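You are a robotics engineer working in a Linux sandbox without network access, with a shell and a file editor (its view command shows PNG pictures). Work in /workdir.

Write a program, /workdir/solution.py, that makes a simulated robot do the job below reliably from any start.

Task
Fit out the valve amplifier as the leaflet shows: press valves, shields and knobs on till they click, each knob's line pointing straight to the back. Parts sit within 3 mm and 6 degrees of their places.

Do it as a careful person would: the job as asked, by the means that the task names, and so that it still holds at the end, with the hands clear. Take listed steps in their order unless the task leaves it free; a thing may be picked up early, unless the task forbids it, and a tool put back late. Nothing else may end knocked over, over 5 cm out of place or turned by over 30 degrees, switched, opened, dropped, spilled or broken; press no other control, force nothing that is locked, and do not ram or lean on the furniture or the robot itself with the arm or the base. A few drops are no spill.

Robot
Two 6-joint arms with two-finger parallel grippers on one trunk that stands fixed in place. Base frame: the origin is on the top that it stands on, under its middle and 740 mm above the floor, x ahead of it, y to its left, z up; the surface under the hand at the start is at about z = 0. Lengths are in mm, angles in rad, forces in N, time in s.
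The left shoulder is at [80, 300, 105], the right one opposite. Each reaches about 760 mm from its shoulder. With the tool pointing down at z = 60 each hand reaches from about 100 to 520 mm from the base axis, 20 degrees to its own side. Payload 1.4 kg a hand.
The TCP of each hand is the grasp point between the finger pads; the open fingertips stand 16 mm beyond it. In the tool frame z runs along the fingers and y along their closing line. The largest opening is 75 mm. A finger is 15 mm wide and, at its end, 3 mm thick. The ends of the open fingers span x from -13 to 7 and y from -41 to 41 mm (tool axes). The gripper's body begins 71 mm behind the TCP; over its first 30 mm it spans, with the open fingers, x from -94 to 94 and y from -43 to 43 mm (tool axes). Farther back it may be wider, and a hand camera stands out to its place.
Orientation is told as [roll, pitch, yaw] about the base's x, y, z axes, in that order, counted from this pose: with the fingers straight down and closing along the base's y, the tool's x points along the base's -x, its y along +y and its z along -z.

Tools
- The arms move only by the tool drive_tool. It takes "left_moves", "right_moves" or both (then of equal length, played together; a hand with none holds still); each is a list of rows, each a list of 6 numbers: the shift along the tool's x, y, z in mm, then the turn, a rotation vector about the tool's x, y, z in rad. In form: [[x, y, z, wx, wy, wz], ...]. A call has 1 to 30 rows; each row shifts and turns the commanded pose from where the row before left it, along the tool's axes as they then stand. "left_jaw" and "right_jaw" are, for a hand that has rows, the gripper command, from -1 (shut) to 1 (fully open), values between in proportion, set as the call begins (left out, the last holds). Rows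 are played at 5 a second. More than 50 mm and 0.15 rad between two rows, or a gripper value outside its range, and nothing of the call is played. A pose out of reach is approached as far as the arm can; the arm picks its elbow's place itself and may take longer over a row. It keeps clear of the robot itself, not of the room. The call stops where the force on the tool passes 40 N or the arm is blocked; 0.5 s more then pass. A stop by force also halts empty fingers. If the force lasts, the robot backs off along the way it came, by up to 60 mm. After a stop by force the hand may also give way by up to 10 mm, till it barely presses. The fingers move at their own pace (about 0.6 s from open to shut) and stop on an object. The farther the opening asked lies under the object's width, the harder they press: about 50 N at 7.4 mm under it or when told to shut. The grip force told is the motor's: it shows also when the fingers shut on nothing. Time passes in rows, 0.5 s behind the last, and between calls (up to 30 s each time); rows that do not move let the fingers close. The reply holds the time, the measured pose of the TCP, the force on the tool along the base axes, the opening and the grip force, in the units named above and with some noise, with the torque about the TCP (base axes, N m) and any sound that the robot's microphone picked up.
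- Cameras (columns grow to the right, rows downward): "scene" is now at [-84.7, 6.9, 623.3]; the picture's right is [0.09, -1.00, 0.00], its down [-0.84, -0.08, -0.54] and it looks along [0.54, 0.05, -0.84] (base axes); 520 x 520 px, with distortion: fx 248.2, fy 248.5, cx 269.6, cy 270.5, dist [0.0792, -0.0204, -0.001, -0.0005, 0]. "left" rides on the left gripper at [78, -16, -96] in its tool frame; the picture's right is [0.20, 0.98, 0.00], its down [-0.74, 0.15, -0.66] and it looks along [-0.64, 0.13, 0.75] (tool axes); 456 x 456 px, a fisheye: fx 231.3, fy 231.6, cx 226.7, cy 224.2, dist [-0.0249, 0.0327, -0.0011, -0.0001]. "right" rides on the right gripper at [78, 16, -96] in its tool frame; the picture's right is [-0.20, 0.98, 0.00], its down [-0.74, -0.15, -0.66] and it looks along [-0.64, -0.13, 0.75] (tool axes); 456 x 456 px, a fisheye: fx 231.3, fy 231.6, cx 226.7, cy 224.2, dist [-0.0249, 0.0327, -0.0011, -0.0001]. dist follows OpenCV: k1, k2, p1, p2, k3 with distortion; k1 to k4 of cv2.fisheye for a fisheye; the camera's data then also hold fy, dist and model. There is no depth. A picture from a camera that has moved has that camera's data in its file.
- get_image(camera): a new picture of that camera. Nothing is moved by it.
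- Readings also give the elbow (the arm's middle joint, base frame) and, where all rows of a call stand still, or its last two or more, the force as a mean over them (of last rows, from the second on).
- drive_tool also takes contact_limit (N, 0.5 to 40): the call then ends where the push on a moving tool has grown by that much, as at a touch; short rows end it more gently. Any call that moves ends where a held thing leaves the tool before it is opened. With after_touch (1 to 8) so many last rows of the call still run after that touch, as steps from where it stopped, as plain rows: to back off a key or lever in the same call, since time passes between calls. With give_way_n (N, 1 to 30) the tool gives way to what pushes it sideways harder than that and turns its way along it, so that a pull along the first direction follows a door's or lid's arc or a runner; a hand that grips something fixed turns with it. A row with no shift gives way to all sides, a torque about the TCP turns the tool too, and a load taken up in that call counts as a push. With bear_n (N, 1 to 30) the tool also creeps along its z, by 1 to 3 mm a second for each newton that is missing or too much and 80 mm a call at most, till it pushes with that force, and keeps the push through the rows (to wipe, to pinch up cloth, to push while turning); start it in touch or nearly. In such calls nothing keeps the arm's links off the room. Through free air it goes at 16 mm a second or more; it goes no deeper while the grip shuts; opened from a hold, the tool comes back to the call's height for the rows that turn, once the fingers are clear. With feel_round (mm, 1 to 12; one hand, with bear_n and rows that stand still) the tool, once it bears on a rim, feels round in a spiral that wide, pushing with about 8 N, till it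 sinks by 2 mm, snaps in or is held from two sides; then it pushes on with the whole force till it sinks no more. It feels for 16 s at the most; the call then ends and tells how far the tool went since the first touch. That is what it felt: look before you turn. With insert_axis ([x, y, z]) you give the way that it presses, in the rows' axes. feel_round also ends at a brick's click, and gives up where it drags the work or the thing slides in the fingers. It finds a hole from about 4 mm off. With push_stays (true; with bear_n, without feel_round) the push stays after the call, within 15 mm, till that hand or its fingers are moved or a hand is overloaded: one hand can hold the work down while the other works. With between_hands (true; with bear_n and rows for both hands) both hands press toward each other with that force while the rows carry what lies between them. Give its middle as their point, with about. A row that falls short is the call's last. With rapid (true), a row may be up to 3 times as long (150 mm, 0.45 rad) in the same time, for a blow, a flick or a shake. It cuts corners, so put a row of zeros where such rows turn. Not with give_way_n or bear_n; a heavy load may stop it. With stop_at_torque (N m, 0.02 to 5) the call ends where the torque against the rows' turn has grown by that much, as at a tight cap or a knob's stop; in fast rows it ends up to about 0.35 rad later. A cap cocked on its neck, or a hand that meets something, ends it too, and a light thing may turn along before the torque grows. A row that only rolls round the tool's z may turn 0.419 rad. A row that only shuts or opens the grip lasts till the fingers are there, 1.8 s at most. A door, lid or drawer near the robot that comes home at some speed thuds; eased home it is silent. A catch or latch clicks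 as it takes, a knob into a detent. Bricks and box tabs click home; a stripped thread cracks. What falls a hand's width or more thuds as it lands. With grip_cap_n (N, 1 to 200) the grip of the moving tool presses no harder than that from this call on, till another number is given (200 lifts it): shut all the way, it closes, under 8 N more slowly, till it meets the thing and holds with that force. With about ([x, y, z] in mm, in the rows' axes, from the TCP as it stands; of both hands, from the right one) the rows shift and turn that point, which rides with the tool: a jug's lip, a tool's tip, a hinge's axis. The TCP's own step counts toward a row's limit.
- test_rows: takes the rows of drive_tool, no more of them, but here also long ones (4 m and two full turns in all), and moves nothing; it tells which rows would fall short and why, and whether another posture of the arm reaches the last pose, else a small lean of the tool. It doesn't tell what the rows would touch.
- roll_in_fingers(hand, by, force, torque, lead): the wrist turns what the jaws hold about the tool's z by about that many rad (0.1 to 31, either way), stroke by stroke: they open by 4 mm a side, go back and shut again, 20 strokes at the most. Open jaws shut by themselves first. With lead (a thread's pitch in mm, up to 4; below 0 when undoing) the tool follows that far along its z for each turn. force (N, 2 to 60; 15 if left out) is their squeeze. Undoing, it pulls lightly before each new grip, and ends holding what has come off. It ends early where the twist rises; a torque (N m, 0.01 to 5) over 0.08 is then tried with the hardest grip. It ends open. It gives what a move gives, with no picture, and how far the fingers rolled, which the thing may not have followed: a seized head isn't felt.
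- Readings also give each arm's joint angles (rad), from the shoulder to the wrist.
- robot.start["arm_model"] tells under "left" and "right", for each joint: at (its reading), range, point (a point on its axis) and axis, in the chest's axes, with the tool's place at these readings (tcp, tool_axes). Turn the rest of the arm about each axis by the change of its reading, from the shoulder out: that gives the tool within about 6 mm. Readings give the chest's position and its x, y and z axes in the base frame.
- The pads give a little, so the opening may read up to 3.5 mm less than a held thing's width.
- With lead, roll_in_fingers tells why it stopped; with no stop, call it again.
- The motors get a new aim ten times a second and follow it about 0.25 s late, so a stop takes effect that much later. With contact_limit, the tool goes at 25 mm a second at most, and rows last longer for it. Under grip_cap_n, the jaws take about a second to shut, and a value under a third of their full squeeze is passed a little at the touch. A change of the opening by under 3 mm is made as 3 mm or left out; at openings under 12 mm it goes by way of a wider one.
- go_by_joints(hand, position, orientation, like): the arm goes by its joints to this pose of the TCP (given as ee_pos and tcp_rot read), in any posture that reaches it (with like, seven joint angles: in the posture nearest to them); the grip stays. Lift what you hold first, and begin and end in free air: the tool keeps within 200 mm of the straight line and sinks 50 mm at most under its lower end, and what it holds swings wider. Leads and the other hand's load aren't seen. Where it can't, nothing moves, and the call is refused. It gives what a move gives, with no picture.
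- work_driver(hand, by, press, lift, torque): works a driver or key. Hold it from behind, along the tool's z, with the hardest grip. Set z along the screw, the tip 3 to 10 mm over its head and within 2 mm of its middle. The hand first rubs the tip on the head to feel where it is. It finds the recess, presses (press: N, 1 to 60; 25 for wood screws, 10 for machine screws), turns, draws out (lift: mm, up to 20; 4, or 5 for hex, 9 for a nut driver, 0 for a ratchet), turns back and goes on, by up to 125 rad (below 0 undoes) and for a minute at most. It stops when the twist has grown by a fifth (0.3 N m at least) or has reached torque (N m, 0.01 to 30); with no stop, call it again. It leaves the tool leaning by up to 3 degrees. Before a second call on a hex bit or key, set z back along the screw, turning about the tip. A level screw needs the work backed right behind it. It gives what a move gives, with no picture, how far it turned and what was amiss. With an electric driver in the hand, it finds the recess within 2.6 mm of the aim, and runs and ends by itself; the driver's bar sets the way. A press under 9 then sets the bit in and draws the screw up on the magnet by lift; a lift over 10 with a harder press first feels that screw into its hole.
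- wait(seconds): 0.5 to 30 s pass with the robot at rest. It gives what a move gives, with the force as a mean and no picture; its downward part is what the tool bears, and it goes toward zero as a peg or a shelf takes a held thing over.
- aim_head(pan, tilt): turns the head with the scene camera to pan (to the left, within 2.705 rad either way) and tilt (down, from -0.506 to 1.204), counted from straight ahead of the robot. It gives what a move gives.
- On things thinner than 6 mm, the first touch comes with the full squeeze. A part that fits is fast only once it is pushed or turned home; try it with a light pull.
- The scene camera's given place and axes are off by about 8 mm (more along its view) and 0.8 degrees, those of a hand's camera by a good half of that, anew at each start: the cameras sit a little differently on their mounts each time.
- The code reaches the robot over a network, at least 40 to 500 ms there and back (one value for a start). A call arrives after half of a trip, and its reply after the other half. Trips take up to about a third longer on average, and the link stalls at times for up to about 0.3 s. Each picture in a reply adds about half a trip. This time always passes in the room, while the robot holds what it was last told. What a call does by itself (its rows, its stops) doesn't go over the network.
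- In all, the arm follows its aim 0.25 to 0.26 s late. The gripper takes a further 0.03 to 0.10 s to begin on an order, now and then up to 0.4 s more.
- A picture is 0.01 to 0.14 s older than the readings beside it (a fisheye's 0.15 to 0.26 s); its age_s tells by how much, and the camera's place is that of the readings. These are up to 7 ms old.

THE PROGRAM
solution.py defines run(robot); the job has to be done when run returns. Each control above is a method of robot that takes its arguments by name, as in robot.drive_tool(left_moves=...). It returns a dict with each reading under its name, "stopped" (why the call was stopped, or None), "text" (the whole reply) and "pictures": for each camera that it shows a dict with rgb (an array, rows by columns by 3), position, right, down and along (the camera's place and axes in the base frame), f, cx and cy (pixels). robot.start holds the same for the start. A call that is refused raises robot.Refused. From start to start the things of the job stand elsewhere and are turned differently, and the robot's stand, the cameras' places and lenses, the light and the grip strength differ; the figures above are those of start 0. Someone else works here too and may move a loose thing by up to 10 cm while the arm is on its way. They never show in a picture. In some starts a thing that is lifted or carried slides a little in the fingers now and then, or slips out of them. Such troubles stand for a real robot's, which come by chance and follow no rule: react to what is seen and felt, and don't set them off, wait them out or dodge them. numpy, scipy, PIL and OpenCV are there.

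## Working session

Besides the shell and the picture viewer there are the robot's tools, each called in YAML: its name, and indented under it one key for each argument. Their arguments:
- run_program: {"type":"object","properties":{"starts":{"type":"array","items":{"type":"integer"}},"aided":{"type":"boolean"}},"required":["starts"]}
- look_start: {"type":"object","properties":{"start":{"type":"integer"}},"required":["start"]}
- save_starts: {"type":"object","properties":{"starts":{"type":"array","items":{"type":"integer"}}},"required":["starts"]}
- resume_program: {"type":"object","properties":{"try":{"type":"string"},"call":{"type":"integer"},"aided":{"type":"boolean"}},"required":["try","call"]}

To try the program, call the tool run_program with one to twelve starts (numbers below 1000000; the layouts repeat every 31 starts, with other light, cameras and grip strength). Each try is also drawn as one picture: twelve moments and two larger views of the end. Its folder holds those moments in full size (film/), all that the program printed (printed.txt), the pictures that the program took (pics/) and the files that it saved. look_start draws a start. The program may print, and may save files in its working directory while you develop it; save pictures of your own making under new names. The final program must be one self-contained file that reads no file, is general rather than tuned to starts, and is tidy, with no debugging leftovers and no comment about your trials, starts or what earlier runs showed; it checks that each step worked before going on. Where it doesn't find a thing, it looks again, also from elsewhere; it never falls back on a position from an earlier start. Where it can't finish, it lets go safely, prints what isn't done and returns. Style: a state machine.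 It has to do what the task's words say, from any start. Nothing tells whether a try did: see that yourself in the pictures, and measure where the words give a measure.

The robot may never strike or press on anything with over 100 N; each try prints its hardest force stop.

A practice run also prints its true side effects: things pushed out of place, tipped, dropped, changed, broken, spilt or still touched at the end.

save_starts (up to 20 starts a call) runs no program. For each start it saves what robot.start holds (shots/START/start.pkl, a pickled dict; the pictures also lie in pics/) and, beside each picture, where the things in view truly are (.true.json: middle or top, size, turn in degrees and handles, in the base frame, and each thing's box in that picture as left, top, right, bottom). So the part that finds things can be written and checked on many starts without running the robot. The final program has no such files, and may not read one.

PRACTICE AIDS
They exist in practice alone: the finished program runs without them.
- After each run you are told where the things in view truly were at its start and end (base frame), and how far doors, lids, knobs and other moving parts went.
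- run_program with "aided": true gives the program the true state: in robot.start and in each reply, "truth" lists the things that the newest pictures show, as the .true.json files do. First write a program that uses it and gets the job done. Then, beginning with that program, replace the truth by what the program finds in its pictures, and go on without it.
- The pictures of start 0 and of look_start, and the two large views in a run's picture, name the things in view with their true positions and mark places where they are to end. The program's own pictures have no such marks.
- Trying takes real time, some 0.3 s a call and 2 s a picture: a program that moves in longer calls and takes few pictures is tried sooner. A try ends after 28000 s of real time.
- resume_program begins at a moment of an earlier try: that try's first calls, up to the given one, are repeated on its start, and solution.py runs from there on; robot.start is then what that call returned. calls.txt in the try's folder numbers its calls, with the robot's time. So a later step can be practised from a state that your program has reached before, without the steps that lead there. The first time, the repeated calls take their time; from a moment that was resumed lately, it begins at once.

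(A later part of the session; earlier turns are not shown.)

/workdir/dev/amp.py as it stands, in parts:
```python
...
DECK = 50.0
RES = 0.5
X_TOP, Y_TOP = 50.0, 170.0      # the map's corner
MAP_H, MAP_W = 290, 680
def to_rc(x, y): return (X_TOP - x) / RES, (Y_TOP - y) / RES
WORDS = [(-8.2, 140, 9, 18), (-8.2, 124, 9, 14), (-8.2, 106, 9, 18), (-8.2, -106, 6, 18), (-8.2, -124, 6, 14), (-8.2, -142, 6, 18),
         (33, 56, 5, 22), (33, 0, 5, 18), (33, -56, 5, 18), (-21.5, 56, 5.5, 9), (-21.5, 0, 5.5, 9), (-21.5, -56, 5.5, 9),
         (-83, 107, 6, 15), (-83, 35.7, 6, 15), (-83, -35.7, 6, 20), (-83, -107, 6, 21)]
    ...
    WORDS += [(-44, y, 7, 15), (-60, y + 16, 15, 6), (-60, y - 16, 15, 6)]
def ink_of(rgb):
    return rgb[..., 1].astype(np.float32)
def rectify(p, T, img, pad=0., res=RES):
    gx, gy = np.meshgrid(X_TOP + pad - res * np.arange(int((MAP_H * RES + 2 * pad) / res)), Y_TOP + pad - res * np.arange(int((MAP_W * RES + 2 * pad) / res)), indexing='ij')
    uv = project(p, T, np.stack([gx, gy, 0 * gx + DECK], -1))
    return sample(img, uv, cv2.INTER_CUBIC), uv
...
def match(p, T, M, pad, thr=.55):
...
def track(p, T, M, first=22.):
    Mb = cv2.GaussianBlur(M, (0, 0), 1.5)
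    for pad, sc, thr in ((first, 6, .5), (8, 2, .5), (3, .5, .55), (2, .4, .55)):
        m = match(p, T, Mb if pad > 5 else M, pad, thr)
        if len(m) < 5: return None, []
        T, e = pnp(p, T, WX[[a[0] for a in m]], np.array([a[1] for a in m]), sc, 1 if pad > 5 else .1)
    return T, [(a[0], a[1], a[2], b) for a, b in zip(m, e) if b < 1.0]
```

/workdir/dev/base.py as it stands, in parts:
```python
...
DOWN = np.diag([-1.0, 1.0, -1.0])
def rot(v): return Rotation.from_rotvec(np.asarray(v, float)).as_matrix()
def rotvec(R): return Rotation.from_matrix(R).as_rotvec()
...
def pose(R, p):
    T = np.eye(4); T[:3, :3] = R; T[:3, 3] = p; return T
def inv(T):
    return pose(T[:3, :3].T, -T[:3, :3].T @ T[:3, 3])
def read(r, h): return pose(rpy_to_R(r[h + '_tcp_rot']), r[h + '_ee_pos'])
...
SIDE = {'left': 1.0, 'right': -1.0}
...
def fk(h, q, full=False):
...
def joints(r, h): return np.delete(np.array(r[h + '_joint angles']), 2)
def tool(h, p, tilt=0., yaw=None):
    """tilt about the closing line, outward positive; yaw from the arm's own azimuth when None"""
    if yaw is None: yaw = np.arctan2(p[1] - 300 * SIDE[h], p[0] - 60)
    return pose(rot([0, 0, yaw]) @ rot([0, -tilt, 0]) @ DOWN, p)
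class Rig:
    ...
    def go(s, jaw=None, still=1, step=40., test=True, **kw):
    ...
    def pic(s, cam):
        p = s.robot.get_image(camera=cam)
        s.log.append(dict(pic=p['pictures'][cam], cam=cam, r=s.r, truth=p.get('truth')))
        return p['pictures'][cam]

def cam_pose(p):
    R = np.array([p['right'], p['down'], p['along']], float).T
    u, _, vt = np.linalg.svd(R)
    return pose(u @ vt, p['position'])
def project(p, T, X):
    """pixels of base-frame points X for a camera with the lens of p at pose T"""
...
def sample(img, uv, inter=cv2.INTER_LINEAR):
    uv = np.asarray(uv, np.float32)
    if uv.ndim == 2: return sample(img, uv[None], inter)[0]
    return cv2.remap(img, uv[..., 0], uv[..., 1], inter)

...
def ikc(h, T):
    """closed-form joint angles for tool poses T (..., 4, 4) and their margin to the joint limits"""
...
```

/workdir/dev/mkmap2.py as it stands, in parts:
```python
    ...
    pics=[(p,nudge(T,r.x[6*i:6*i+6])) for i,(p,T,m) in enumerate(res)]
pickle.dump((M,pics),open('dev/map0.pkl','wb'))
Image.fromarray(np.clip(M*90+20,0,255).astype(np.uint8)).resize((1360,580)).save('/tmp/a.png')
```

View /tmp/a.png

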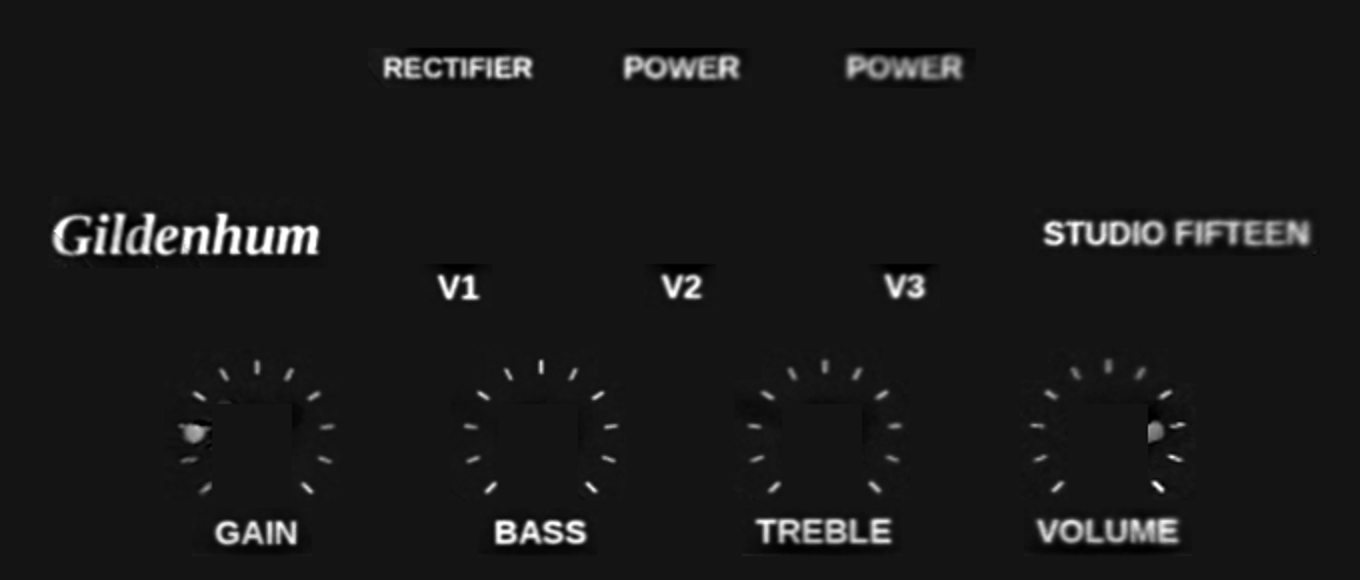

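```bash
cd /workdir; cat > dev/meas.py <<'E'
import pickle,sys,glob
sys.path.insert(0,'dev')
from amp import *
from PIL import Image
np.set_printoptions(precision=2,suppress=True,linewidth=200)
M,pics=pickle.load(open('dev/map0.pkl','rb'))
# tick ring centres
from scipy import ndimage as ni
cs=[]
for y in (105.8,34.8,-36.2,-107):
    pts=[]
    for a in np.radians(np.arange(-135,136,27)):
        r,c=to_rc(-59.2+17.6*np.cos(a),y+17.6*np.sin(a));r=int(round(r));c=int(round(c))
        w=np.clip(M[r-5:r+6,c-5:c+6]-.15,0,9);cm=ni.center_of_mass(w)
        pts.append([X_TOP-(r-5+cm[0])*RES,Y_TOP-(c-5+cm[1])*RES,np.cos(a),np.sin(a)])
    pts=np.array(pts)
    r=least_squares(lambda x:(pts[:,:2]-x[:2]-x[2]*pts[:,2:]).ravel(),[-59,y,17],loss='cauchy',f_scale=.1);print(r.x,np.median(np.abs(r.fun)));cs.append(r.x)
cs=np.array(cs);s=210/(cs[0,1]-cs[3,1]);ang=np.polyfit(cs[:,1],cs[:,0],1)[0];print(s,ang)
R=rot([0,0,ang]);c0=np.r_[cs[:,:2].mean(0),DECK]
new=[(p,pose(R@T[:3,:3],s*R@(T[:3,3]-c0)+[-58,0,DECK])) for p,T in pics]
pickle.dump(new,open('dev/pics1.pkl','wb'))
def edges(p,T,X,Xo,rng=3.,ch=1,sign=0):
    u=project(p,T,X);n=project(p,T,Xo)-u;n/=np.linalg.norm(n,axis=-1,keepdims=True)
    return u,n
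def fit_circle(c,rad,sign,ch=1,near=170,free=(0,1,2,3)):
    x=np.r_[c,rad].astype(float);a=np.linspace(0,2*np.pi,36,endpoint=False);D=np.c_[np.cos(a),np.sin(a),0*a];Dt=np.c_[-np.sin(a),np.cos(a),0*a]
    for rg in (5,3,2,1.5):
        obs=[]
        for p,T in new:
            if np.linalg.norm(T[:3,3]-x[:3])>near: continue
            X=x[:3]+x[3]*D;u=project(p,T,X);t=project(p,T,X+.1*Dt)-u;n=np.c_[t[:,1],-t[:,0]];n/=np.linalg.norm(n,axis=1,keepdims=True)
            n*=np.sign((n*(u-u.mean(0))).sum(1))[:,None]
            if np.hypot(*(u.mean(0)-226))>230 or u.min()<8 or u.max()>448: continue
            o=np.arange(-rg,rg+.01,.25);pr=sample(p['rgb'][...,ch].astype(np.float32),u[:,None]+o[None,:,None]*n[:,None],cv2.INTER_CUBIC)
            g=sign*np.gradient(pr,axis=1)*4;k=g.argmax(1);ok=(g.max(1)>12)&(k>0)&(k<len(o)-1)
            obs.append((p,T,D[ok],(u+o[k][:,None]*n)[ok],n[ok]))
        r=least_squares(lambda x:np.concatenate([((project(p,T,x[:3]+x[3]*D_)-u)*n).sum(1) for p,T,D_,u,n in obs]),x,loss='cauchy',f_scale=.3);x=r.x
    return x,len(obs),np.median(np.abs(r.fun)).round(2)
if __name__=='__main__':
  for y in (55,0,-55):
    print('V out',fit_circle([3,y,61],12.5,-1),'in',fit_circle([3,y,61],6.5,1),'flange',fit_circle([3,y,52],16.5,-1))
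    print('P out',fit_circle([58,y,64],18,-1),'in',fit_circle([58,y,64],10,1))
  for y in (105,35,-35,-105): print('shaft',fit_circle([-58,y,68],2.7,-1))
  out=[]
  for i in (1,6,8,13):
    p,T=new[i];gx,gy=np.meshgrid(np.arange(110,-110,-.5),np.arange(190,-190,-.5),indexing='ij')
    out.append(sample(p['rgb'],project(p,T,np.stack([gx,gy,0*gx+DECK],-1))))
  Image.fromarray(np.vstack([np.hstack(out[:2]),np.hstack(out[2:])])).save('/tmp/a.png')
E
time python3 dev/meas.py
```

```text
[-59.26 106.04  17.79] 0.05309491166055347
[-59.13  35.03  17.75] 0.04628987308944166
[-59.01 -35.96  17.73] 0.03265735968942263
[ -58.87 -106.75   17.74] 0.0356154814388574
0.9868721118450784 -0.001809284837510056
V out (array([ 2.04, 54.94, 57.91, 12.08]), 7, np.float64(0.22)) in (array([ 1.99, 54.99, 57.12,  6.77]), 7, np.float64(0.22)) flange (array([ 2.13, 54.97, 51.79, 16.59]), 7, np.float64(0.23))
P out (array([58.15, 54.9 , 61.87, 17.61]), 5, np.float64(0.21)) in (array([57.95, 55.06, 61.35, 10.2 ]), 5, np.float64(0.23))
V out (array([ 1.99, -0.14, 57.91, 12.06]), 7, np.float64(0.24)) in (array([ 1.99, -0.07, 57.1 ,  6.77]), 7, np.float64(0.24)) flange (array([ 2.02, -0.13, 51.85, 16.53]), 6, np.float64(0.23))
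P out (array([57.94, -0.22, 61.93, 17.58]), 3, np.float64(0.22)) in (array([57.97, -0.15, 61.25, 10.19]), 3, np.float64(0.25))
V out (array([  2.09, -55.21,  57.78,  12.09]), 3, np.float64(0.22)) in (array([  2.  , -55.07,  57.21,   6.82]), 3, np.float64(0.25)) flange (array([  1.66, -54.92,  52.52,  16.44]), 2, np.float64(0.23))Traceback (most recent call last):
  File "/workdir/dev/meas.py", line 42, in <module>
    print('P out',fit_circle([58,y,64],18,-1),'in',fit_circle([58,y,64],10,1))
                  ~~~~~~~~~~^^^^^^^^^^^^^^^^^
  File "/workdir/dev/meas.py", line 37, in fit_circle
    r=least_squares(lambda x:np.concatenate([((project(p,T,x[:3]+x[3]*D_)-u)*n).sum(1) for p,T,D_,u,n in obs]),x,loss='cauchy',f_scale=.3);x=r.x
    return func(*args, **kwargs)
    vector_fun = VectorFunction(
        fun_wrapped,
    ...<6 lines>...
        workers=workers
    )
    self._update_fun()
    ~~~~~~~~~~~~~~~~^^
    self.f = self.fun_wrapped(xp_copy(self.x))
             ~~~~~~~~~~~~~~~~^^^^^^^^^^^^^^^^^
    return np.atleast_1d(self.fun(x))
                         ~~~~~~~~^^^
    return self.f(x, *self.args, **self.kwargs)
           ~~~~~~^^^^^^^^^^^^^^^^^^^^^^^^^^^^^^
  File "/workdir/dev/meas.py", line 37, in <lambda>
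    r=least_squares(lambda x:np.concatenate([((project(p,T,x[:3]+x[3]*D_)-u)*n).sum(1) for p,T,D_,u,n in obs]),x,loss='cauchy',f_scale=.3);x=r.x
                             ~~~~~~~~~~~~~~^^^^^^^^^^^^^^^^^^^^^^^^^^^^^^^^^^^^^^^^^^^^^^^^^^^^^^^^^^^^^^^^^^^
ValueError: need at least one array to concatenate

real	0m1.152s
user	0m1.198s
sys	0m0.119s
```

```bash
cd /workdir; python3 - <<'E'
s=open('dev/amp.py').read()
a=s.index('WORDS = ['); b=s.index('def ink_of')
s=s[:a]+'''WORDS = [(-7.6, 140, 8, 16), (-7.6, 122, 8, 14), (-7.6, 104, 8, 16), (-7.6, -104, 6, 16), (-7.6, -122, 6, 14), (-7.6, -140, 6, 16),
         (33, 55, 5, 21), (33, 0, 5, 17), (33, -55, 5, 17), (-21, 55, 5.5, 9), (-21, 0, 5.5, 9), (-21, -55, 5.5, 9),
         (-81.5, 105, 6, 14), (-81.5, 35, 6, 14), (-81.5, -35, 6, 19), (-81.5, -105, 6, 20)]
for y in (105, 35, -35, -105):
    WORDS += [(-42.5, y, 5.5, 13), (-59, y + 16, 15, 5.5), (-59, y - 16, 15, 5.5)]
'''+s[b:]
open('dev/amp.py','w').write(s)
E
cat > dev/mkmap3.py <<'E'
import pickle,sys,glob,base64
sys.path.insert(0,'dev')
from amp import *
from PIL import Image
np.set_printoptions(precision=2,suppress=True,linewidth=200)
pics=pickle.load(open('dev/pics1.pkl','rb'))
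M0,old=pickle.load(open('dev/map0.pkl','rb'))
num=[];W=[]
for p,T in pics:
    I,uv=rectify(p,T,ink_of(p['rgb']))
    rgb=sample(p['rgb'],uv).astype(np.float32)
    num.append((I,uv,rgb))
def build(M):
    A=[];W=[]
    for (I,uv,rgb),(p,T) in zip(num,pics):
        bg=cv2.medianBlur(np.clip(I,0,255).astype(np.uint8),31).astype(np.float32)
        du=np.linalg.norm(np.gradient(uv,axis=0),axis=-1);dv=np.linalg.norm(np.gradient(uv,axis=1),axis=-1)
        J=np.clip((I-bg)/(bg+5),-.3,5);w=np.zeros_like(I)
        for k,u,v in match(p,T,M,3,.6):
            x,y,hx,hy=WORDS[k];r0,c0=(int(round(v)) for v in to_rc(x+hx,y+hy));r1,c1=(int(round(v)) for v in to_rc(x-hx,y-hy))
            w[r0:r1,c0:c1]=(v-.6)**2
        A.append(J);W.append(w*np.minimum(np.minimum(du,dv),.8)**6)
    A=np.array(A);W=np.array(W);return ((A*W).sum(0)/(W.sum(0)+1e-12)).astype(np.float32)
s=0.98687;gx,gy=np.meshgrid(X_TOP-RES*np.arange(MAP_H),Y_TOP-RES*np.arange(MAP_W),indexing='ij')
r,c=to_rc((gx+58)/s-59.07,gy/s-.41)
M=build(sample(M0,np.stack([c,r],-1)))
M[int(to_rc(33+5,0)[0]):int(to_rc(33-5,0)[0]),340+110-34:340+110+34]=M[int(to_rc(33+5,0)[0]):int(to_rc(33-5,0)[0]),340-34:340+34]
# binary
loc=cv2.GaussianBlur(cv2.dilate(M,np.ones((15,15))),(0,0),4)
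B=((M>.45*loc)&(M>.3))
for y in (105,35,-35,-105): B[np.hypot(gx+58,gy-y)<20]=0
B=B.astype(np.uint8)*255
ok,buf=cv2.imencode('.png',B,[cv2.IMWRITE_PNG_BILEVEL,1,cv2.IMWRITE_PNG_COMPRESSION,9]);print(len(buf))
import zlib,lzma
print(len(zlib.compress(np.packbits(B>0).tobytes(),9)),len(zlib.compress(np.packbits(B.T>0).tobytes(),9)))
open('dev/print.b64','w').write(base64.b85encode(zlib.compress(np.packbits(B>0).tobytes(),9)).decode())
F=B.astype(np.float32)/255
for y in (105,35,-35,-105):
    for a in np.radians(np.arange(-135,136,27)):
        along=(gx+58)*np.cos(a)+(gy-y)*np.sin(a);across=-(gx+58)*np.sin(a)+(gy-y)*np.cos(a)
        F+=np.clip(1.3-np.abs(across)/.5,0,1)*np.clip(3.5-np.abs(along-17.5)/.5,0,1)
F=cv2.GaussianBlur(F.astype(np.float32),(0,0),.8)
pickle.dump(F,open('dev/map.pkl','wb'))
E=[];D={}
new=[]
for p,T in pics:
    T2,m=track(p,T,F,6.);E.append((len(m),np.mean([a[3] for a in m]).round(2),np.linalg.norm(T2[:3,3]-T[:3,3]).round(2)));new.append((p,T2))
print(np.array(E).T)
Image.fromarray(np.vstack([np.clip(M*90+20,0,255),F*255]).astype(np.uint8)).save('/tmp/a.png')
E
python3 dev/mkmap3.py; cat > /tmp/l.py <<'E'
import sys; sys.path.insert(0,'dev')
from meas import *
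for y in (105,35,-35,-105): print('shaft',fit_circle([-58,y,68],2.7,-1,near=200))
def view(i,f,ur,vr):
    p,T=new[i];gu,gv=np.meshgrid(ur,vr);return sample(p['rgb'],project(p,T,f(gu,gv)),cv2.INTER_CUBIC)
# front face plane x=-95
out=[view(i,lambda u,v:np.stack([0*u-95,u,v],-1),np.arange(190,-190,-.25),np.arange(70,-10,-.25)) for i in (4,5)]
out+=[view(i,lambda u,v:np.stack([v,u,0*u+112],-1),np.arange(190,-190,-.25),np.arange(110,10,-.25)) for i in (0,)]
out+=[view(i,lambda u,v:np.stack([v,u,0*u+50],-1),np.arange(190,-190,-.25),np.arange(110,-110,-.5)) for i in (0,)]
Image.fromarray(np.vstack(out)).save('/tmp/b.png')
E
python3 /tmp/l.py
```

```text
1289
1231 1861
[[23.   19.   19.   21.   23.   21.   27.   14.   16.   12.   16.   10.   13.   27.   22.   12.   22.   28.   27.   22.   18.   28.   25.   21.   14.   17.   27.   27.   12.   15.   19.   13.
  19.   22.   16.   13.   18.   12.  ]
 [ 0.06  0.08  0.08  0.1   0.1   0.1   0.07  0.07  0.13  0.12  0.17  0.04  0.06  0.09  0.1   0.06  0.12  0.09  0.09  0.09  0.09  0.1   0.08  0.11  0.07  0.12  0.12  0.1   0.11  0.11  0.11  0.12
   0.14  0.08  0.07  0.11  0.08  0.06]
 [ 0.34  0.16  0.12  0.09  0.17  0.1   0.07  0.06  0.49  0.8   0.87  0.35  0.33  0.48  0.43  0.4   0.51  0.49  0.39  0.32  0.27  0.48  0.33  0.42  0.62  0.27  0.36  0.3   0.32  0.52  0.42  0.33
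   0.4   0.29  0.44  0.15  0.37  0.43]]
[-59.26 106.04  17.79] 0.05309491166055347
[-59.13  35.03  17.75] 0.04628987308944166
[-59.01 -35.96  17.73] 0.03265735968942263
[ -58.87 -106.75   17.74] 0.0356154814388574
0.9868721118450784 -0.001809284837510056
shaft (array([-57.95, 105.08,  65.83,   2.04]), 8, np.float64(0.22))
shaft (array([-58.02,  34.96,  65.87,   2.05]), 10, np.float64(0.24))
shaft (array([-58.04, -35.13,  65.72,   2.03]), 9, np.float64(0.23))
shaft (array([ -58.08, -104.56,   65.98,    2.12]), 4, np.float64(0.23))
```

View /tmp/a.png

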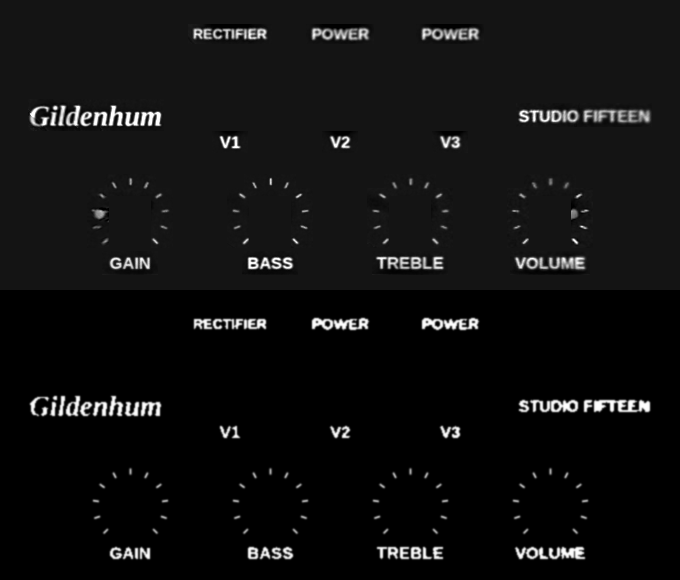

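View /tmp/b.png

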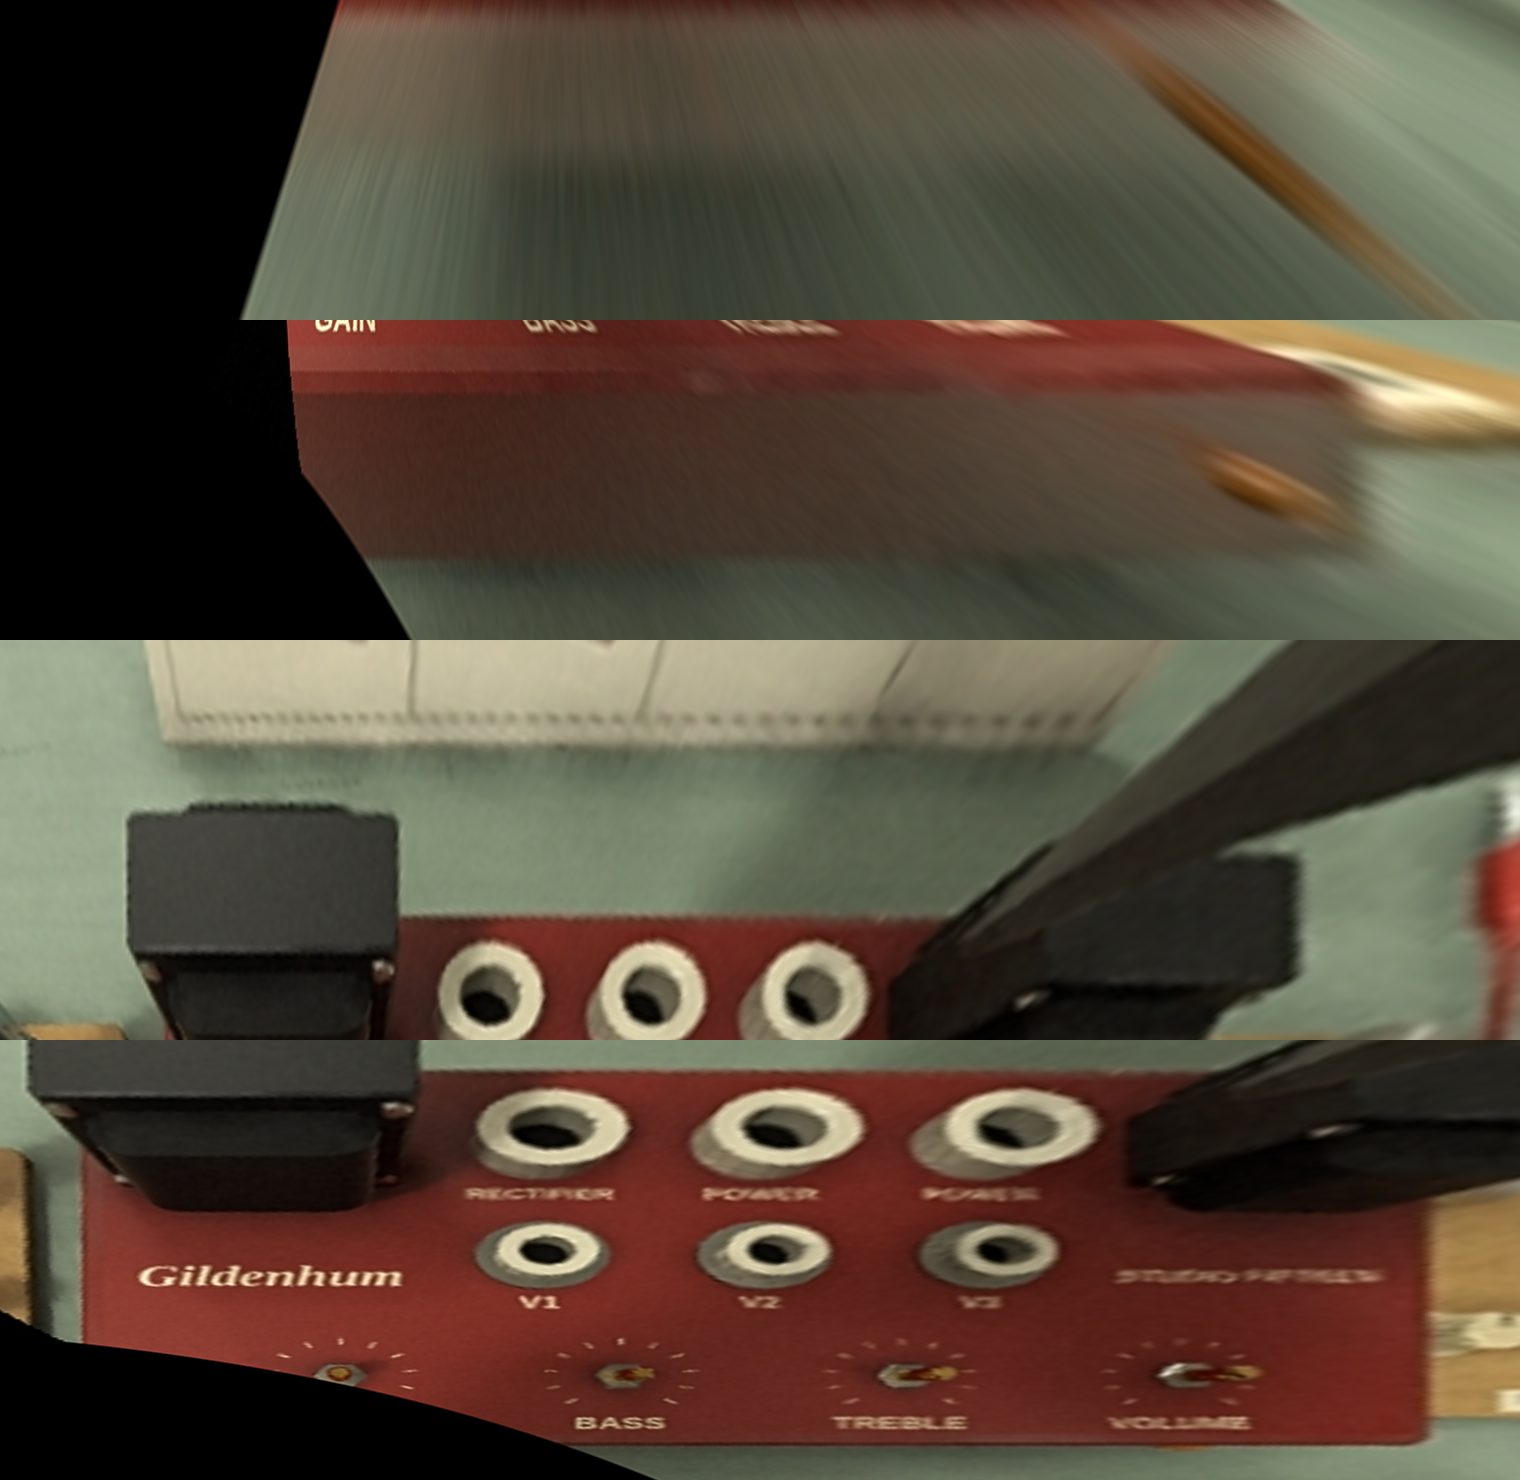

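```bash
cd /workdir; cat > dev/cal1.py <<'E'
import pickle,sys,glob
sys.path.insert(0,'dev')
from amp import *
np.set_printoptions(precision=2,suppress=True,linewidth=200)
F=pickle.load(open('dev/map.pkl','rb'))
data=[]
for d,o in(('005_start0',[285,50,0]),('007_start5',[285,-50,0]),('007_start9',[235,-100,0])):
    A=pose(np.eye(3),o);prev={};last={}
    for e in pickle.load(open(f'runs/{d}/log.pkl','rb')):
        if 'moved' in e:
            for h in e['moved']:
                q=joints(e['r'],h)
                if h in prev:
                    s=np.sign(q-prev[h])*(np.abs(q-prev[h])>.004);last[h]=np.where(s!=0,s,last.get(h,0*s))
                prev[h]=q
        if 'pic' in e and e['cam']!='scene':
            h=e['cam'];p=e['pic'];C=cam_pose(p)
            T,m=track(p,inv(A)@C,F,25.)
            if len(m)>=9:
                data.append(dict(run=d,h=h,q=joints(e['r'],h),R=read(e['r'],h),C=C,T=A@T,n=len(m),dirn=last.get(h,np.zeros(6)),m=m,p={k:v for k,v in p.items() if k!='rgb'},A=A))
                D=inv(C)@A@T
                print(d,h,len(m),((A@T)[:3,3]-C[:3,3]),np.degrees(rotvec((A@T)[:3,:3]@C[:3,:3].T)),(inv(read(e['r'],h))@C)[:3,3])
pickle.dump(data,open('dev/cal.pkl','wb'))
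E
python3 dev/cal1.py
```

```text
005_start0 left 9 [-3.67 -0.32 -3.4 ] [-1.42 -4.77 -1.9 ] [ 78.2  -15.22 -94.99]
005_start0 left 23 [-8.01 -9.41 -9.77] [-3.68 -2.93 -1.34] [ 79.29 -15.31 -96.86]
005_start0 left 19 [ -7.37  -7.43 -13.27] [-3.98 -2.44 -0.71] [ 79.23 -15.25 -96.62]
005_start0 left 19 [-6.27 -7.99 -9.4 ] [-3.67 -2.95 -1.56] [ 79.13 -15.46 -96.95]
005_start0 left 21 [ -7.25  -9.69 -10.3 ] [-3.82 -2.35 -1.34] [ 79.44 -15.59 -96.71]
005_start0 left 23 [ -9.73  -9.52 -15.5 ] [-4.27 -1.64 -0.41] [ 79.09 -15.52 -96.5 ]
005_start0 left 21 [ -8.52 -10.87  -7.26] [-3.63 -2.3  -1.96] [ 79.14 -15.8  -96.97]
005_start0 left 19 [-7.36 -9.94 -2.7 ] [-3.11 -2.96 -2.07] [ 78.94 -15.74 -96.86]
005_start0 left 27 [-8.99 -7.07 -9.32] [-4.   -2.69 -0.88] [ 78.28 -14.83 -96.25]
005_start0 left 14 [-7.16 -8.49 -5.37] [-3.46 -1.97 -1.26] [ 78.05 -14.89 -96.25]
005_start0 left 23 [-5.24 -6.51 -6.07] [-2.9  -4.03 -1.69] [ 78.79 -15.16 -96.66]
005_start0 right 9 [-6.46  7.49 -1.58] [-0.35 -2.86 -3.86] [ 77.97  16.25 -95.86]
005_start0 right 11 [-7.5   7.55 -2.21] [ 0.11 -2.92 -3.79] [ 78.04  16.21 -96.13]
005_start0 right 9 [-9.75  6.69 -2.45] [ 0.04 -3.74 -3.56] [ 78.15  15.92 -96.12]
005_start0 right 9 [-9.65  6.63 -2.59] [ 0.06 -3.69 -3.56] [ 77.96  15.91 -96.28]
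005_start0 right 9 [-9.56  6.6  -2.61] [ 0.07 -3.69 -3.56] [ 78.02  15.78 -96.36]
005_start0 right 9 [-9.54  6.6  -2.7 ] [ 0.1  -3.68 -3.57] [ 78.07  15.91 -96.22]
005_start0 right 9 [-9.67  6.51 -2.62] [ 0.11 -3.71 -3.59] [ 78.14  15.84 -96.2 ]
005_start0 right 9 [-9.71  6.32 -2.55] [ 0.22 -3.59 -3.67] [ 78.11  16.18 -95.76]
005_start0 right 9 [-9.77  6.36 -2.44] [ 0.19 -3.61 -3.67] [ 78.06  16.24 -95.87]
005_start0 right 9 [-9.58  6.34 -2.45] [ 0.21 -3.54 -3.66] [ 77.99  16.17 -95.88]
005_start0 right 9 [-9.96  6.64 -1.77] [ 0.06 -3.73 -3.62] [ 78.12  16.1  -95.83]
007_start5 left 9 [ 1.03 -2.75  7.5 ] [-0.68  0.66  0.03] [ 77.48 -17.01 -96.67]
007_start5 right 16 [ 3.97 -1.29  1.53] [-0.79  2.02  1.04] [ 78.18  15.96 -96.26]
007_start5 left 12 [-1.31  5.29  2.25] [-0.11  0.83 -0.1 ] [ 77.65 -15.82 -96.21]
007_start5 right 16 [10.61 -6.21  1.88] [-2.15  1.76  0.92] [ 78.1   16.41 -95.85]
007_start5 left 10 [-4.93  2.55  2.27] [ 0.75  1.15 -0.24] [ 76.93 -16.72 -96.69]
007_start5 left 13 [-2.32  2.4   2.18] [ 1.29  0.6  -0.18] [ 77.5  -17.4  -95.74]
007_start5 left 27 [2.56 0.77 3.73] [1.17 0.16 0.42] [ 77.55 -16.6  -96.42]
007_start5 left 22 [-2.25 10.23  3.16] [0.74 0.96 0.38] [ 77.52 -14.87 -96.15]
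007_start5 left 12 [-5.02  8.87 -1.8 ] [ 1.69  0.82 -0.7 ] [ 76.8  -16.38 -95.56]
007_start5 left 22 [-1.18  8.2   4.46] [1.07 0.64 0.29] [ 77.43 -15.66 -96.04]
007_start5 left 28 [-1.93  6.27  0.46] [ 1.68  0.23 -0.11] [ 77.41 -16.85 -95.86]
007_start5 left 27 [-5.32  2.83  2.1 ] [ 0.92  0.74 -0.08] [ 77.22 -16.49 -95.99]
007_start5 left 22 [-4.86  7.57 -0.99] [ 1.64  0.57 -0.29] [ 77.08 -17.03 -95.75]
007_start5 left 18 [-4.3  11.54 -0.64] [1.12 0.78 0.05] [ 77.53 -15.14 -96.01]
007_start5 left 28 [-1.04  1.91  2.28] [ 1.26  0.47 -0.24] [ 77.58 -16.93 -96.16]
007_start5 left 25 [-0.45  4.08  5.22] [0.73 1.17 0.25] [ 77.5  -17.   -96.08]
007_start5 right 21 [ 7.41 -8.46 -3.06] [-2.65  0.51  0.34] [ 78.68  16.17 -95.95]
007_start5 right 14 [ 5.67 -6.05  0.14] [-2.39  1.13  1.12] [ 78.96  16.19 -96.09]
007_start5 right 17 [10.54 -5.97  0.26] [-3.14  0.42  0.54] [ 78.1   16.14 -96.15]
007_start5 right 28 [ 3.43 -8.47 -9.04] [-2.94  0.3   0.58] [ 78.35  16.14 -95.78]
007_start5 right 27 [ 6.81 -8.27 -2.51] [-2.89  0.26  0.46] [ 78.71  16.03 -96.06]
007_start5 right 12 [  7.63 -11.44 -10.7 ] [-3.57 -0.42  0.48] [ 78.44  16.28 -96.01]
007_start5 right 10 [ 5.09 -5.53 -5.54] [-2.23  1.74  0.28] [ 78.44  16.1  -96.36]
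007_start5 right 10 [  6.75 -10.16  -6.36] [-3.62  0.12  0.48] [ 78.18  16.26 -96.27]
007_start9 right 19 [-11.39   2.84   2.79] [ 2.64 -1.21 -0.49] [ 77.51  16.27 -94.58]
007_start9 right 13 [ -7.36 -10.78  -2.13] [ 2.42  0.16 -0.87] [ 77.09  15.81 -94.94]
007_start9 right 19 [ -6.87 -11.96  -1.61] [ 1.95  1.01 -0.29] [ 77.1   16.06 -95.19]
007_start9 right 22 [-12.46  -9.61  -0.78] [1.72 0.41 0.41] [ 77.53  16.16 -94.59]
007_start9 right 16 [-13.92  -8.1    0.06] [ 1.39 -0.01  1.35] [ 77.8   16.11 -95.2 ]
007_start9 right 13 [ -2.09 -15.13  -8.39] [1.41 1.47 0.42] [ 77.54  15.89 -94.9 ]
007_start9 right 18 [ -7.74 -12.37  -2.1 ] [1.53 1.55 0.45] [ 77.2   16.06 -94.96]
007_start9 right 10 [  0.06 -13.67  -5.74] [0.78 1.5  0.43] [ 76.97  15.75 -95.04]
007_start9 right 12 [ -9.78 -11.06   0.75] [1.85 0.48 0.33] [ 77.26  15.91 -95.24]
```

```bash
cd /workdir; cat > /tmp/l.py <<'E'
import sys; sys.path.insert(0,'dev')
from base import *
np.set_printoptions(precision=4,suppress=True,linewidth=200)
for h in SIDE:
    D=[]
    for s in range(31):
        d=pickle.load(open(f'shots/{s}/start.pkl','rb'));D.append(inv(read(d,h))@cam_pose(d['pictures'][h]))
    print(np.mean(D,0),np.std(D,0).max(0),rotvec(np.mean(D,0)[:3,:3]))
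print({pickle.load(open(f'shots/{s}/start.pkl','rb'))['pictures']['left']['f'] for s in range(31)})
E
python3 /tmp/l.py
cat dev/base.py > solution.py; cat >> solution.py <<'E'

def run(robot):
    g = Rig(robot)
    rng = np.random.default_rng(int(robot.start['pictures']['scene']['f'] * 10))
    g.log.append(dict(start={k: v for k, v in robot.start.items()}))
    g.go(left=tool('left', [330, 330, 200], .3), right=tool('right', [330, -330, 200], .3))
    robot.aim_head(pan=0.0, tilt=1.0); g.pic('scene')
    amp = [t for t in g.log[-1]['truth'] if 'chassis' in t['name']]
    amp = np.array(amp[0]['centre']) if amp else np.array([285, 0, 56.])
    print(amp)
    for h in SIDE:
        probes = []
        for i in range(350):
            yaw = rng.uniform(-2.2, 2.2); az = rng.uniform(-1.3, 1.3); z = rng.choice([10, 10, 25, 60, 110])
            R = rot([0, 0, az]) @ rot([rng.uniform(-.7, .7), rng.uniform(-1.1, .8), 0]) @ rot([0, 0, yaw]) @ DOWN
            Ts = np.array([pose(R, [60 + r * np.cos(az), 300 * SIDE[h] + r * np.sin(az), z]) for r in np.r_[330, np.arange(310, 20, -10)]])
            q, m = ikc(h, Ts)
            if m[0] < .03 or (Ts[0] @ [78, 0, -96, 1])[2] < 10: continue
            Ts = [g.cmd[h]] + list(Ts)
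            rows = [[float(x) for x in (*D[:3, 3], *rotvec(D[:3, :3]))] for D in [inv(a) @ b for a, b in zip(Ts, Ts[1:])]]
            try: probes.append((Ts[1:], robot.test_rows(**{h + '_moves': rows})['text']))
            except robot.Refused as e: print(e)
        g.log.append(dict(probes=probes, h=h))
        n = 0
        while n < 50:
            p = np.array([rng.uniform(-90, 90), rng.uniform(-200, 200), rng.uniform(140, 220) - 56]) + amp
            T = tool(h, p, rng.uniform(-.3, 1.0)) @ pose(rot([rng.uniform(-.6, .6), 0, 0]) @ rot([0, 0, rng.uniform(-1.6, 1.6)]), [0, 0, 0])
            C = T @ [78, 0, -96, 1]; a = T[:3, :3] @ [-.64, 0, .75]; d = amp + [-30, 0, 0] - C[:3]
            if ikc(h, T)[1] < .05 or C[2] < 150 or (T @ [-94, 0, -71, 1])[2] < 160 or a @ d / np.linalg.norm(d) < .72 or np.linalg.norm(d) > 260: continue
            q0, q1 = g.q[h], ikc(h, T)[0]
            mid = [fk(h, q0 + (q1 - q0) * t) for t in np.linspace(0, 1, 8)]
            if min(min(M[2, 3], (M @ [78, 0, -96, 1])[2] - 10) for M in mid) < 138 or max(M[0, 3] for M in mid) > amp[0] + 130: continue
            if np.abs(q1 - q0).max() > 2.8: continue
            n += 1
            if g.go(**{h: T}, still=4, test=False): g.pic(h)
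        T = g.cmd[h].copy()
        g.go(**{h: tool(h, [T[0, 3], T[1, 3], 240], .7)})
        g.go(**{h: tool(h, [330, 330 * SIDE[h], 200], .3)})
    pickle.dump(g.log, open('log.pkl', 'wb'))
E
```

```text
[[  0.203   -0.7382  -0.6433  78.1902]
 [  0.9792   0.1531   0.1332 -16.0804]
 [  0.0001  -0.657    0.7539 -96.4297]
 [  0.       0.       0.       1.    ]] [0.001  0.0011 0.0008 0.8626] [-0.5998 -0.4884  1.3036]
[[ -0.2028  -0.7383  -0.6433  78.254 ]
 [  0.9792  -0.1529  -0.1333  16.1901]
 [ -0.      -0.6569   0.7539 -95.9969]
 [  0.       0.       0.       1.    ]] [0.0009 0.001  0.0009 0.4384] [-0.5152 -0.6329  1.6897]
{231.3}
```

run_program:
  starts: [3,8,15]
  aided: true

```text
start 3: the program ran to its end; ended at 417 s after 702 calls; force stops 0; side effects: none; picture: runs/008_start3/film.png
truly, at the start (base frame, mm): small preamp valve middle [142.0, 427.0, 10.0], turned 1.0 degrees; small preamp valve middle [257.0, 345.0, 39.0], turned -90.0 degrees; small preamp valve middle [257.0, 283.0, 39.0], turned -90.0 degrees; valve shield middle [354.0, -155.0, 23.0], turned -126.0 degrees; valve shield middle [358.0, -239.0, 23.0], turned 111.0 degrees; valve shield middle [369.0, -328.0, 22.0], turned -50.0 degrees; power valve middle [327.0, 345.0, 53.0], turned -90.0 degrees; power valve middle [327.0, 283.0, 53.0], turned -90.0 degrees; rectifier valve middle [327.0, 407.0, 55.0], turned -90.0 degrees; control knob middle [240.0, -218.0, 18.0], turned 153.0 degrees; control knob middle [308.0, -253.0, 18.0], turned 154.0 degrees; control knob middle [255.0, -268.0, 18.0], turned -90.0 degrees; control knob middle [255.0, -314.0, 18.0], turned -90.0 degrees; red patch plug middle [444.0, -365.0, 7.0], turned -90.0 degrees; valve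 board middle [285.0, 345.0, 11.0], turned -90.0 degrees; red patch plug middle [444.0, -405.0, 7.0], turned -90.0 degrees
truly, at the end (base frame, mm): small preamp valve middle [257.0, 345.0, 39.0], turned -90.0 degrees; small preamp valve middle [257.0, 283.0, 39.0], turned -90.0 degrees; valve shield middle [354.0, -155.0, 23.0], turned -126.0 degrees; valve shield middle [358.0, -239.0, 23.0], turned 111.0 degrees; valve shield middle [369.0, -328.0, 22.0], turned -50.0 degrees; power valve middle [327.0, 345.0, 53.0], turned -90.0 degrees; power valve middle [327.0, 283.0, 53.0], turned -90.0 degrees; rectifier valve middle [327.0, 407.0, 55.0], turned -90.0 degrees; control knob middle [240.0, -218.0, 18.0], turned 153.0 degrees; control knob middle [308.0, -253.0, 18.0], turned 154.0 degrees; control knob middle [255.0, -268.0, 18.0], turned -90.0 degrees; control knob middle [255.0, -314.0, 18.0], turned -90.0 degrees; valve board middle [285.0, 345.0, 11.0], turned -90.0 degrees; red patch lead middle [329.0, -385.0, 3.0]; knob board middle [285.0, -245.0, 5.0], turned -90.0 degrees; red patch plug middle [444.0, -365.0, 7.0], turned -90.0 degrees
[285.   0.  56.]

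start 8: the program ran to its end; ended at 436 s after 693 calls; force stops 0; side effects: none; picture: runs/008_start8/film.png
truly, at the start (base frame, mm): small preamp valve middle [157.0, 316.0, 10.0], turned 32.0 degrees; small preamp valve middle [257.0, 245.0, 39.0], turned -90.0 degrees; small preamp valve middle [190.0, 292.0, 15.0], turned 131.0 degrees; valve shield middle [317.0, -262.0, 23.0], turned 158.0 degrees; valve shield middle [277.0, -432.0, 23.0], turned 50.0 degrees; valve shield middle [377.0, -318.0, 21.0], turned -2.0 degrees; power valve middle [327.0, 245.0, 53.0], turned -90.0 degrees; power valve middle [327.0, 183.0, 53.0], turned -90.0 degrees; rectifier valve middle [327.0, 307.0, 55.0], turned -90.0 degrees; control knob middle [255.0, -276.0, 18.0], turned -90.0 degrees; control knob middle [308.0, -334.0, 18.0], turned 117.0 degrees; control knob middle [212.0, -382.0, 18.0], turned -109.0 degrees; valve board middle [285.0, 245.0, 11.0], turned -90.0 degrees; knob board middle [285.0, -345.0, 5.0], turned -90.0 degrees; red patch plug middle [444.0, -465.0, 7.0], turned -90.0 degrees; red patch lead middle [329.0, -485.0, 3.0]
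truly, at the end (base frame, mm): small preamp valve middle [157.0, 316.0, 10.0], turned 32.0 degrees; small preamp valve middle [257.0, 245.0, 39.0], turned -90.0 degrees; small preamp valve middle [190.0, 292.0, 15.0], turned 131.0 degrees; valve shield middle [317.0, -262.0, 23.0], turned 158.0 degrees; valve shield middle [277.0, -432.0, 23.0], turned 50.0 degrees; valve shield middle [377.0, -318.0, 21.0], turned -2.0 degrees; power valve middle [327.0, 245.0, 53.0], turned -90.0 degrees; power valve middle [327.0, 183.0, 53.0], turned -90.0 degrees; rectifier valve middle [327.0, 307.0, 55.0], turned -90.0 degrees; control knob middle [255.0, -276.0, 18.0], turned -90.0 degrees; control knob middle [308.0, -334.0, 18.0], turned 117.0 degrees; control knob middle [212.0, -382.0, 18.0], turned -109.0 degrees; knob board middle [285.0, -345.0, 5.0], turned -90.0 degrees; valve board middle [285.0, 245.0, 11.0], turned -90.0 degrees; red patch lead middle [329.0, -485.0, 3.0]; red patch plug middle [444.0, -465.0, 7.0], turned -90.0 degrees
[285.   0.  56.]

start 15: the program ran to its end; ended at 426 s after 665 calls; force stops 0; side effects: none; picture: runs/008_start15/film.png
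truly, at the start (base frame, mm): small preamp valve middle [257.0, 357.0, 39.0], turned -90.0 degrees; small preamp valve middle [257.0, 295.0, 39.0], turned -90.0 degrees; valve shield middle [412.0, -364.0, 14.0], turned -2.0 degrees; valve shield middle [354.0, -292.0, 23.0], turned -44.0 degrees; valve shield middle [327.0, -357.0, 40.0], turned -90.0 degrees; power valve middle [327.0, 295.0, 53.0], turned -90.0 degrees; power valve middle [327.0, 233.0, 53.0], turned -90.0 degrees; rectifier valve middle [327.0, 357.0, 55.0], turned -90.0 degrees; control knob middle [255.0, -226.0, 18.0], turned -90.0 degrees; control knob middle [255.0, -272.0, 18.0], turned -90.0 degrees; control knob middle [197.0, -365.0, 15.0], turned -146.0 degrees; control knob middle [303.0, -289.0, 18.0], turned 118.0 degrees; valve board middle [285.0, 295.0, 11.0], turned -90.0 degrees; knob board middle [285.0, -295.0, 5.0], turned -90.0 degrees; red patch plug middle [444.0, -415.0, 7.0], turned -90.0 degrees; red patch lead middle [329.0, -435.0, 3.0]
truly, at the end (base frame, mm): small preamp valve middle [257.0, 357.0, 39.0], turned -90.0 degrees; small preamp valve middle [257.0, 295.0, 39.0], turned -90.0 degrees; small preamp valve middle [160.0, 358.0, 10.0], turned -43.0 degrees; valve shield middle [412.0, -364.0, 14.0], turned -2.0 degrees; valve shield middle [354.0, -292.0, 23.0], turned -44.0 degrees; valve shield middle [327.0, -357.0, 40.0], turned -90.0 degrees; power valve middle [327.0, 295.0, 53.0], turned -90.0 degrees; power valve middle [327.0, 233.0, 53.0], turned -90.0 degrees; rectifier valve middle [327.0, 357.0, 55.0], turned -90.0 degrees; control knob middle [255.0, -226.0, 18.0], turned -90.0 degrees; control knob middle [255.0, -272.0, 18.0],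 turned -90.0 degrees; control knob middle [197.0, -365.0, 15.0], turned -146.0 degrees; control knob middle [303.0, -289.0, 18.0], turned 118.0 degrees; valve board middle [285.0, 295.0, 11.0], turned -90.0 degrees; knob board middle [285.0, -295.0, 5.0], turned -90.0 degrees; red patch lead middle [329.0, -435.0, 3.0]
[285.   0.  56.]
```

```bash
cd /workdir; cat > dev/cal1.py <<'E'
import pickle,sys,glob
sys.path.insert(0,'dev')
from amp import *
np.set_printoptions(precision=2,suppress=True,linewidth=200)
F=pickle.load(open('dev/map.pkl','rb'))
data=[]
for d,o in(('008_start3',[285,50,0]),('008_start8',[285,-50,0]),('008_start15',[285,0,0])):
    A=pose(np.eye(3),o);prev={};last={};off={h:[] for h in SIDE};cmd={}
    for e in pickle.load(open(f'runs/{d}/log.pkl','rb')):
        if 'moved' in e:
            for h in e['moved']:
                q=joints(e['r'],h);cmd[h]=e['q'][h]
                if h in prev:
                    s=np.sign(q-prev[h])*(np.abs(q-prev[h])>.004);last[h]=np.where(s!=0,s,last.get(h,0*s))
                prev[h]=q
        if 'pic' in e and e['cam']!='scene':
            h=e['cam'];p=e['pic'];C=cam_pose(p);R=read(e['r'],h)
            off[h].append(np.r_[C[:3,3]-(R@[78,-16*SIDE[h],-96,1])[:3],(inv(R)@C)[:3,3]])
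            T,m=track(p,inv(A)@C,F,25.)
            if len(m)>=9:
                data.append(dict(run=d,h=h,q=joints(e['r'],h),R=R,C=C,T=A@T,n=len(m),dirn=last.get(h,np.zeros(6)),m=m,p={k:v for k,v in p.items() if k!='rgb'},A=A,cmd=cmd[h],F=e['r'][h+'_ft_force']))
    for h in SIDE: print(d,h,np.mean(off[h],0),np.std(off[h],0),sum(x['run']==d and x['h']==h for x in data))
pickle.dump(data,open('dev/cal.pkl','wb'))
E
python3 dev/cal1.py; grep -c SHORT runs/008*/printed.txt
```

```text
008_start3 left [ -1.53   0.88   0.34  78.85 -16.6  -96.98] [0.24 0.3  0.23 0.71 0.87 0.34] 50
008_start3 right [ -0.11   0.02  -0.13  78.23  16.23 -96.  ] [0.23 0.29 0.22 0.23 0.18 0.15] 50
008_start8 left [ -0.33  -0.87   0.25  77.87 -16.62 -95.97] [0.19 0.29 0.25 0.52 0.54 0.37] 48
008_start8 right [ -0.39  -0.11   0.1   78.31  16.24 -96.24] [0.18 0.27 0.23 0.2  0.23 0.17] 48
008_start15 left [  0.74   0.82   0.28  78.15 -15.44 -96.31] [0.2  0.26 0.19 0.84 0.39 0.42] 50
008_start15 right [ -0.19  -0.35  -0.08  78.39  16.11 -96.17] [0.23 0.27 0.23 0.21 0.28 0.15] 48
runs/008_start15/printed.txt:0
runs/008_start3/printed.txt:0
runs/008_start8/printed.txt:0
```

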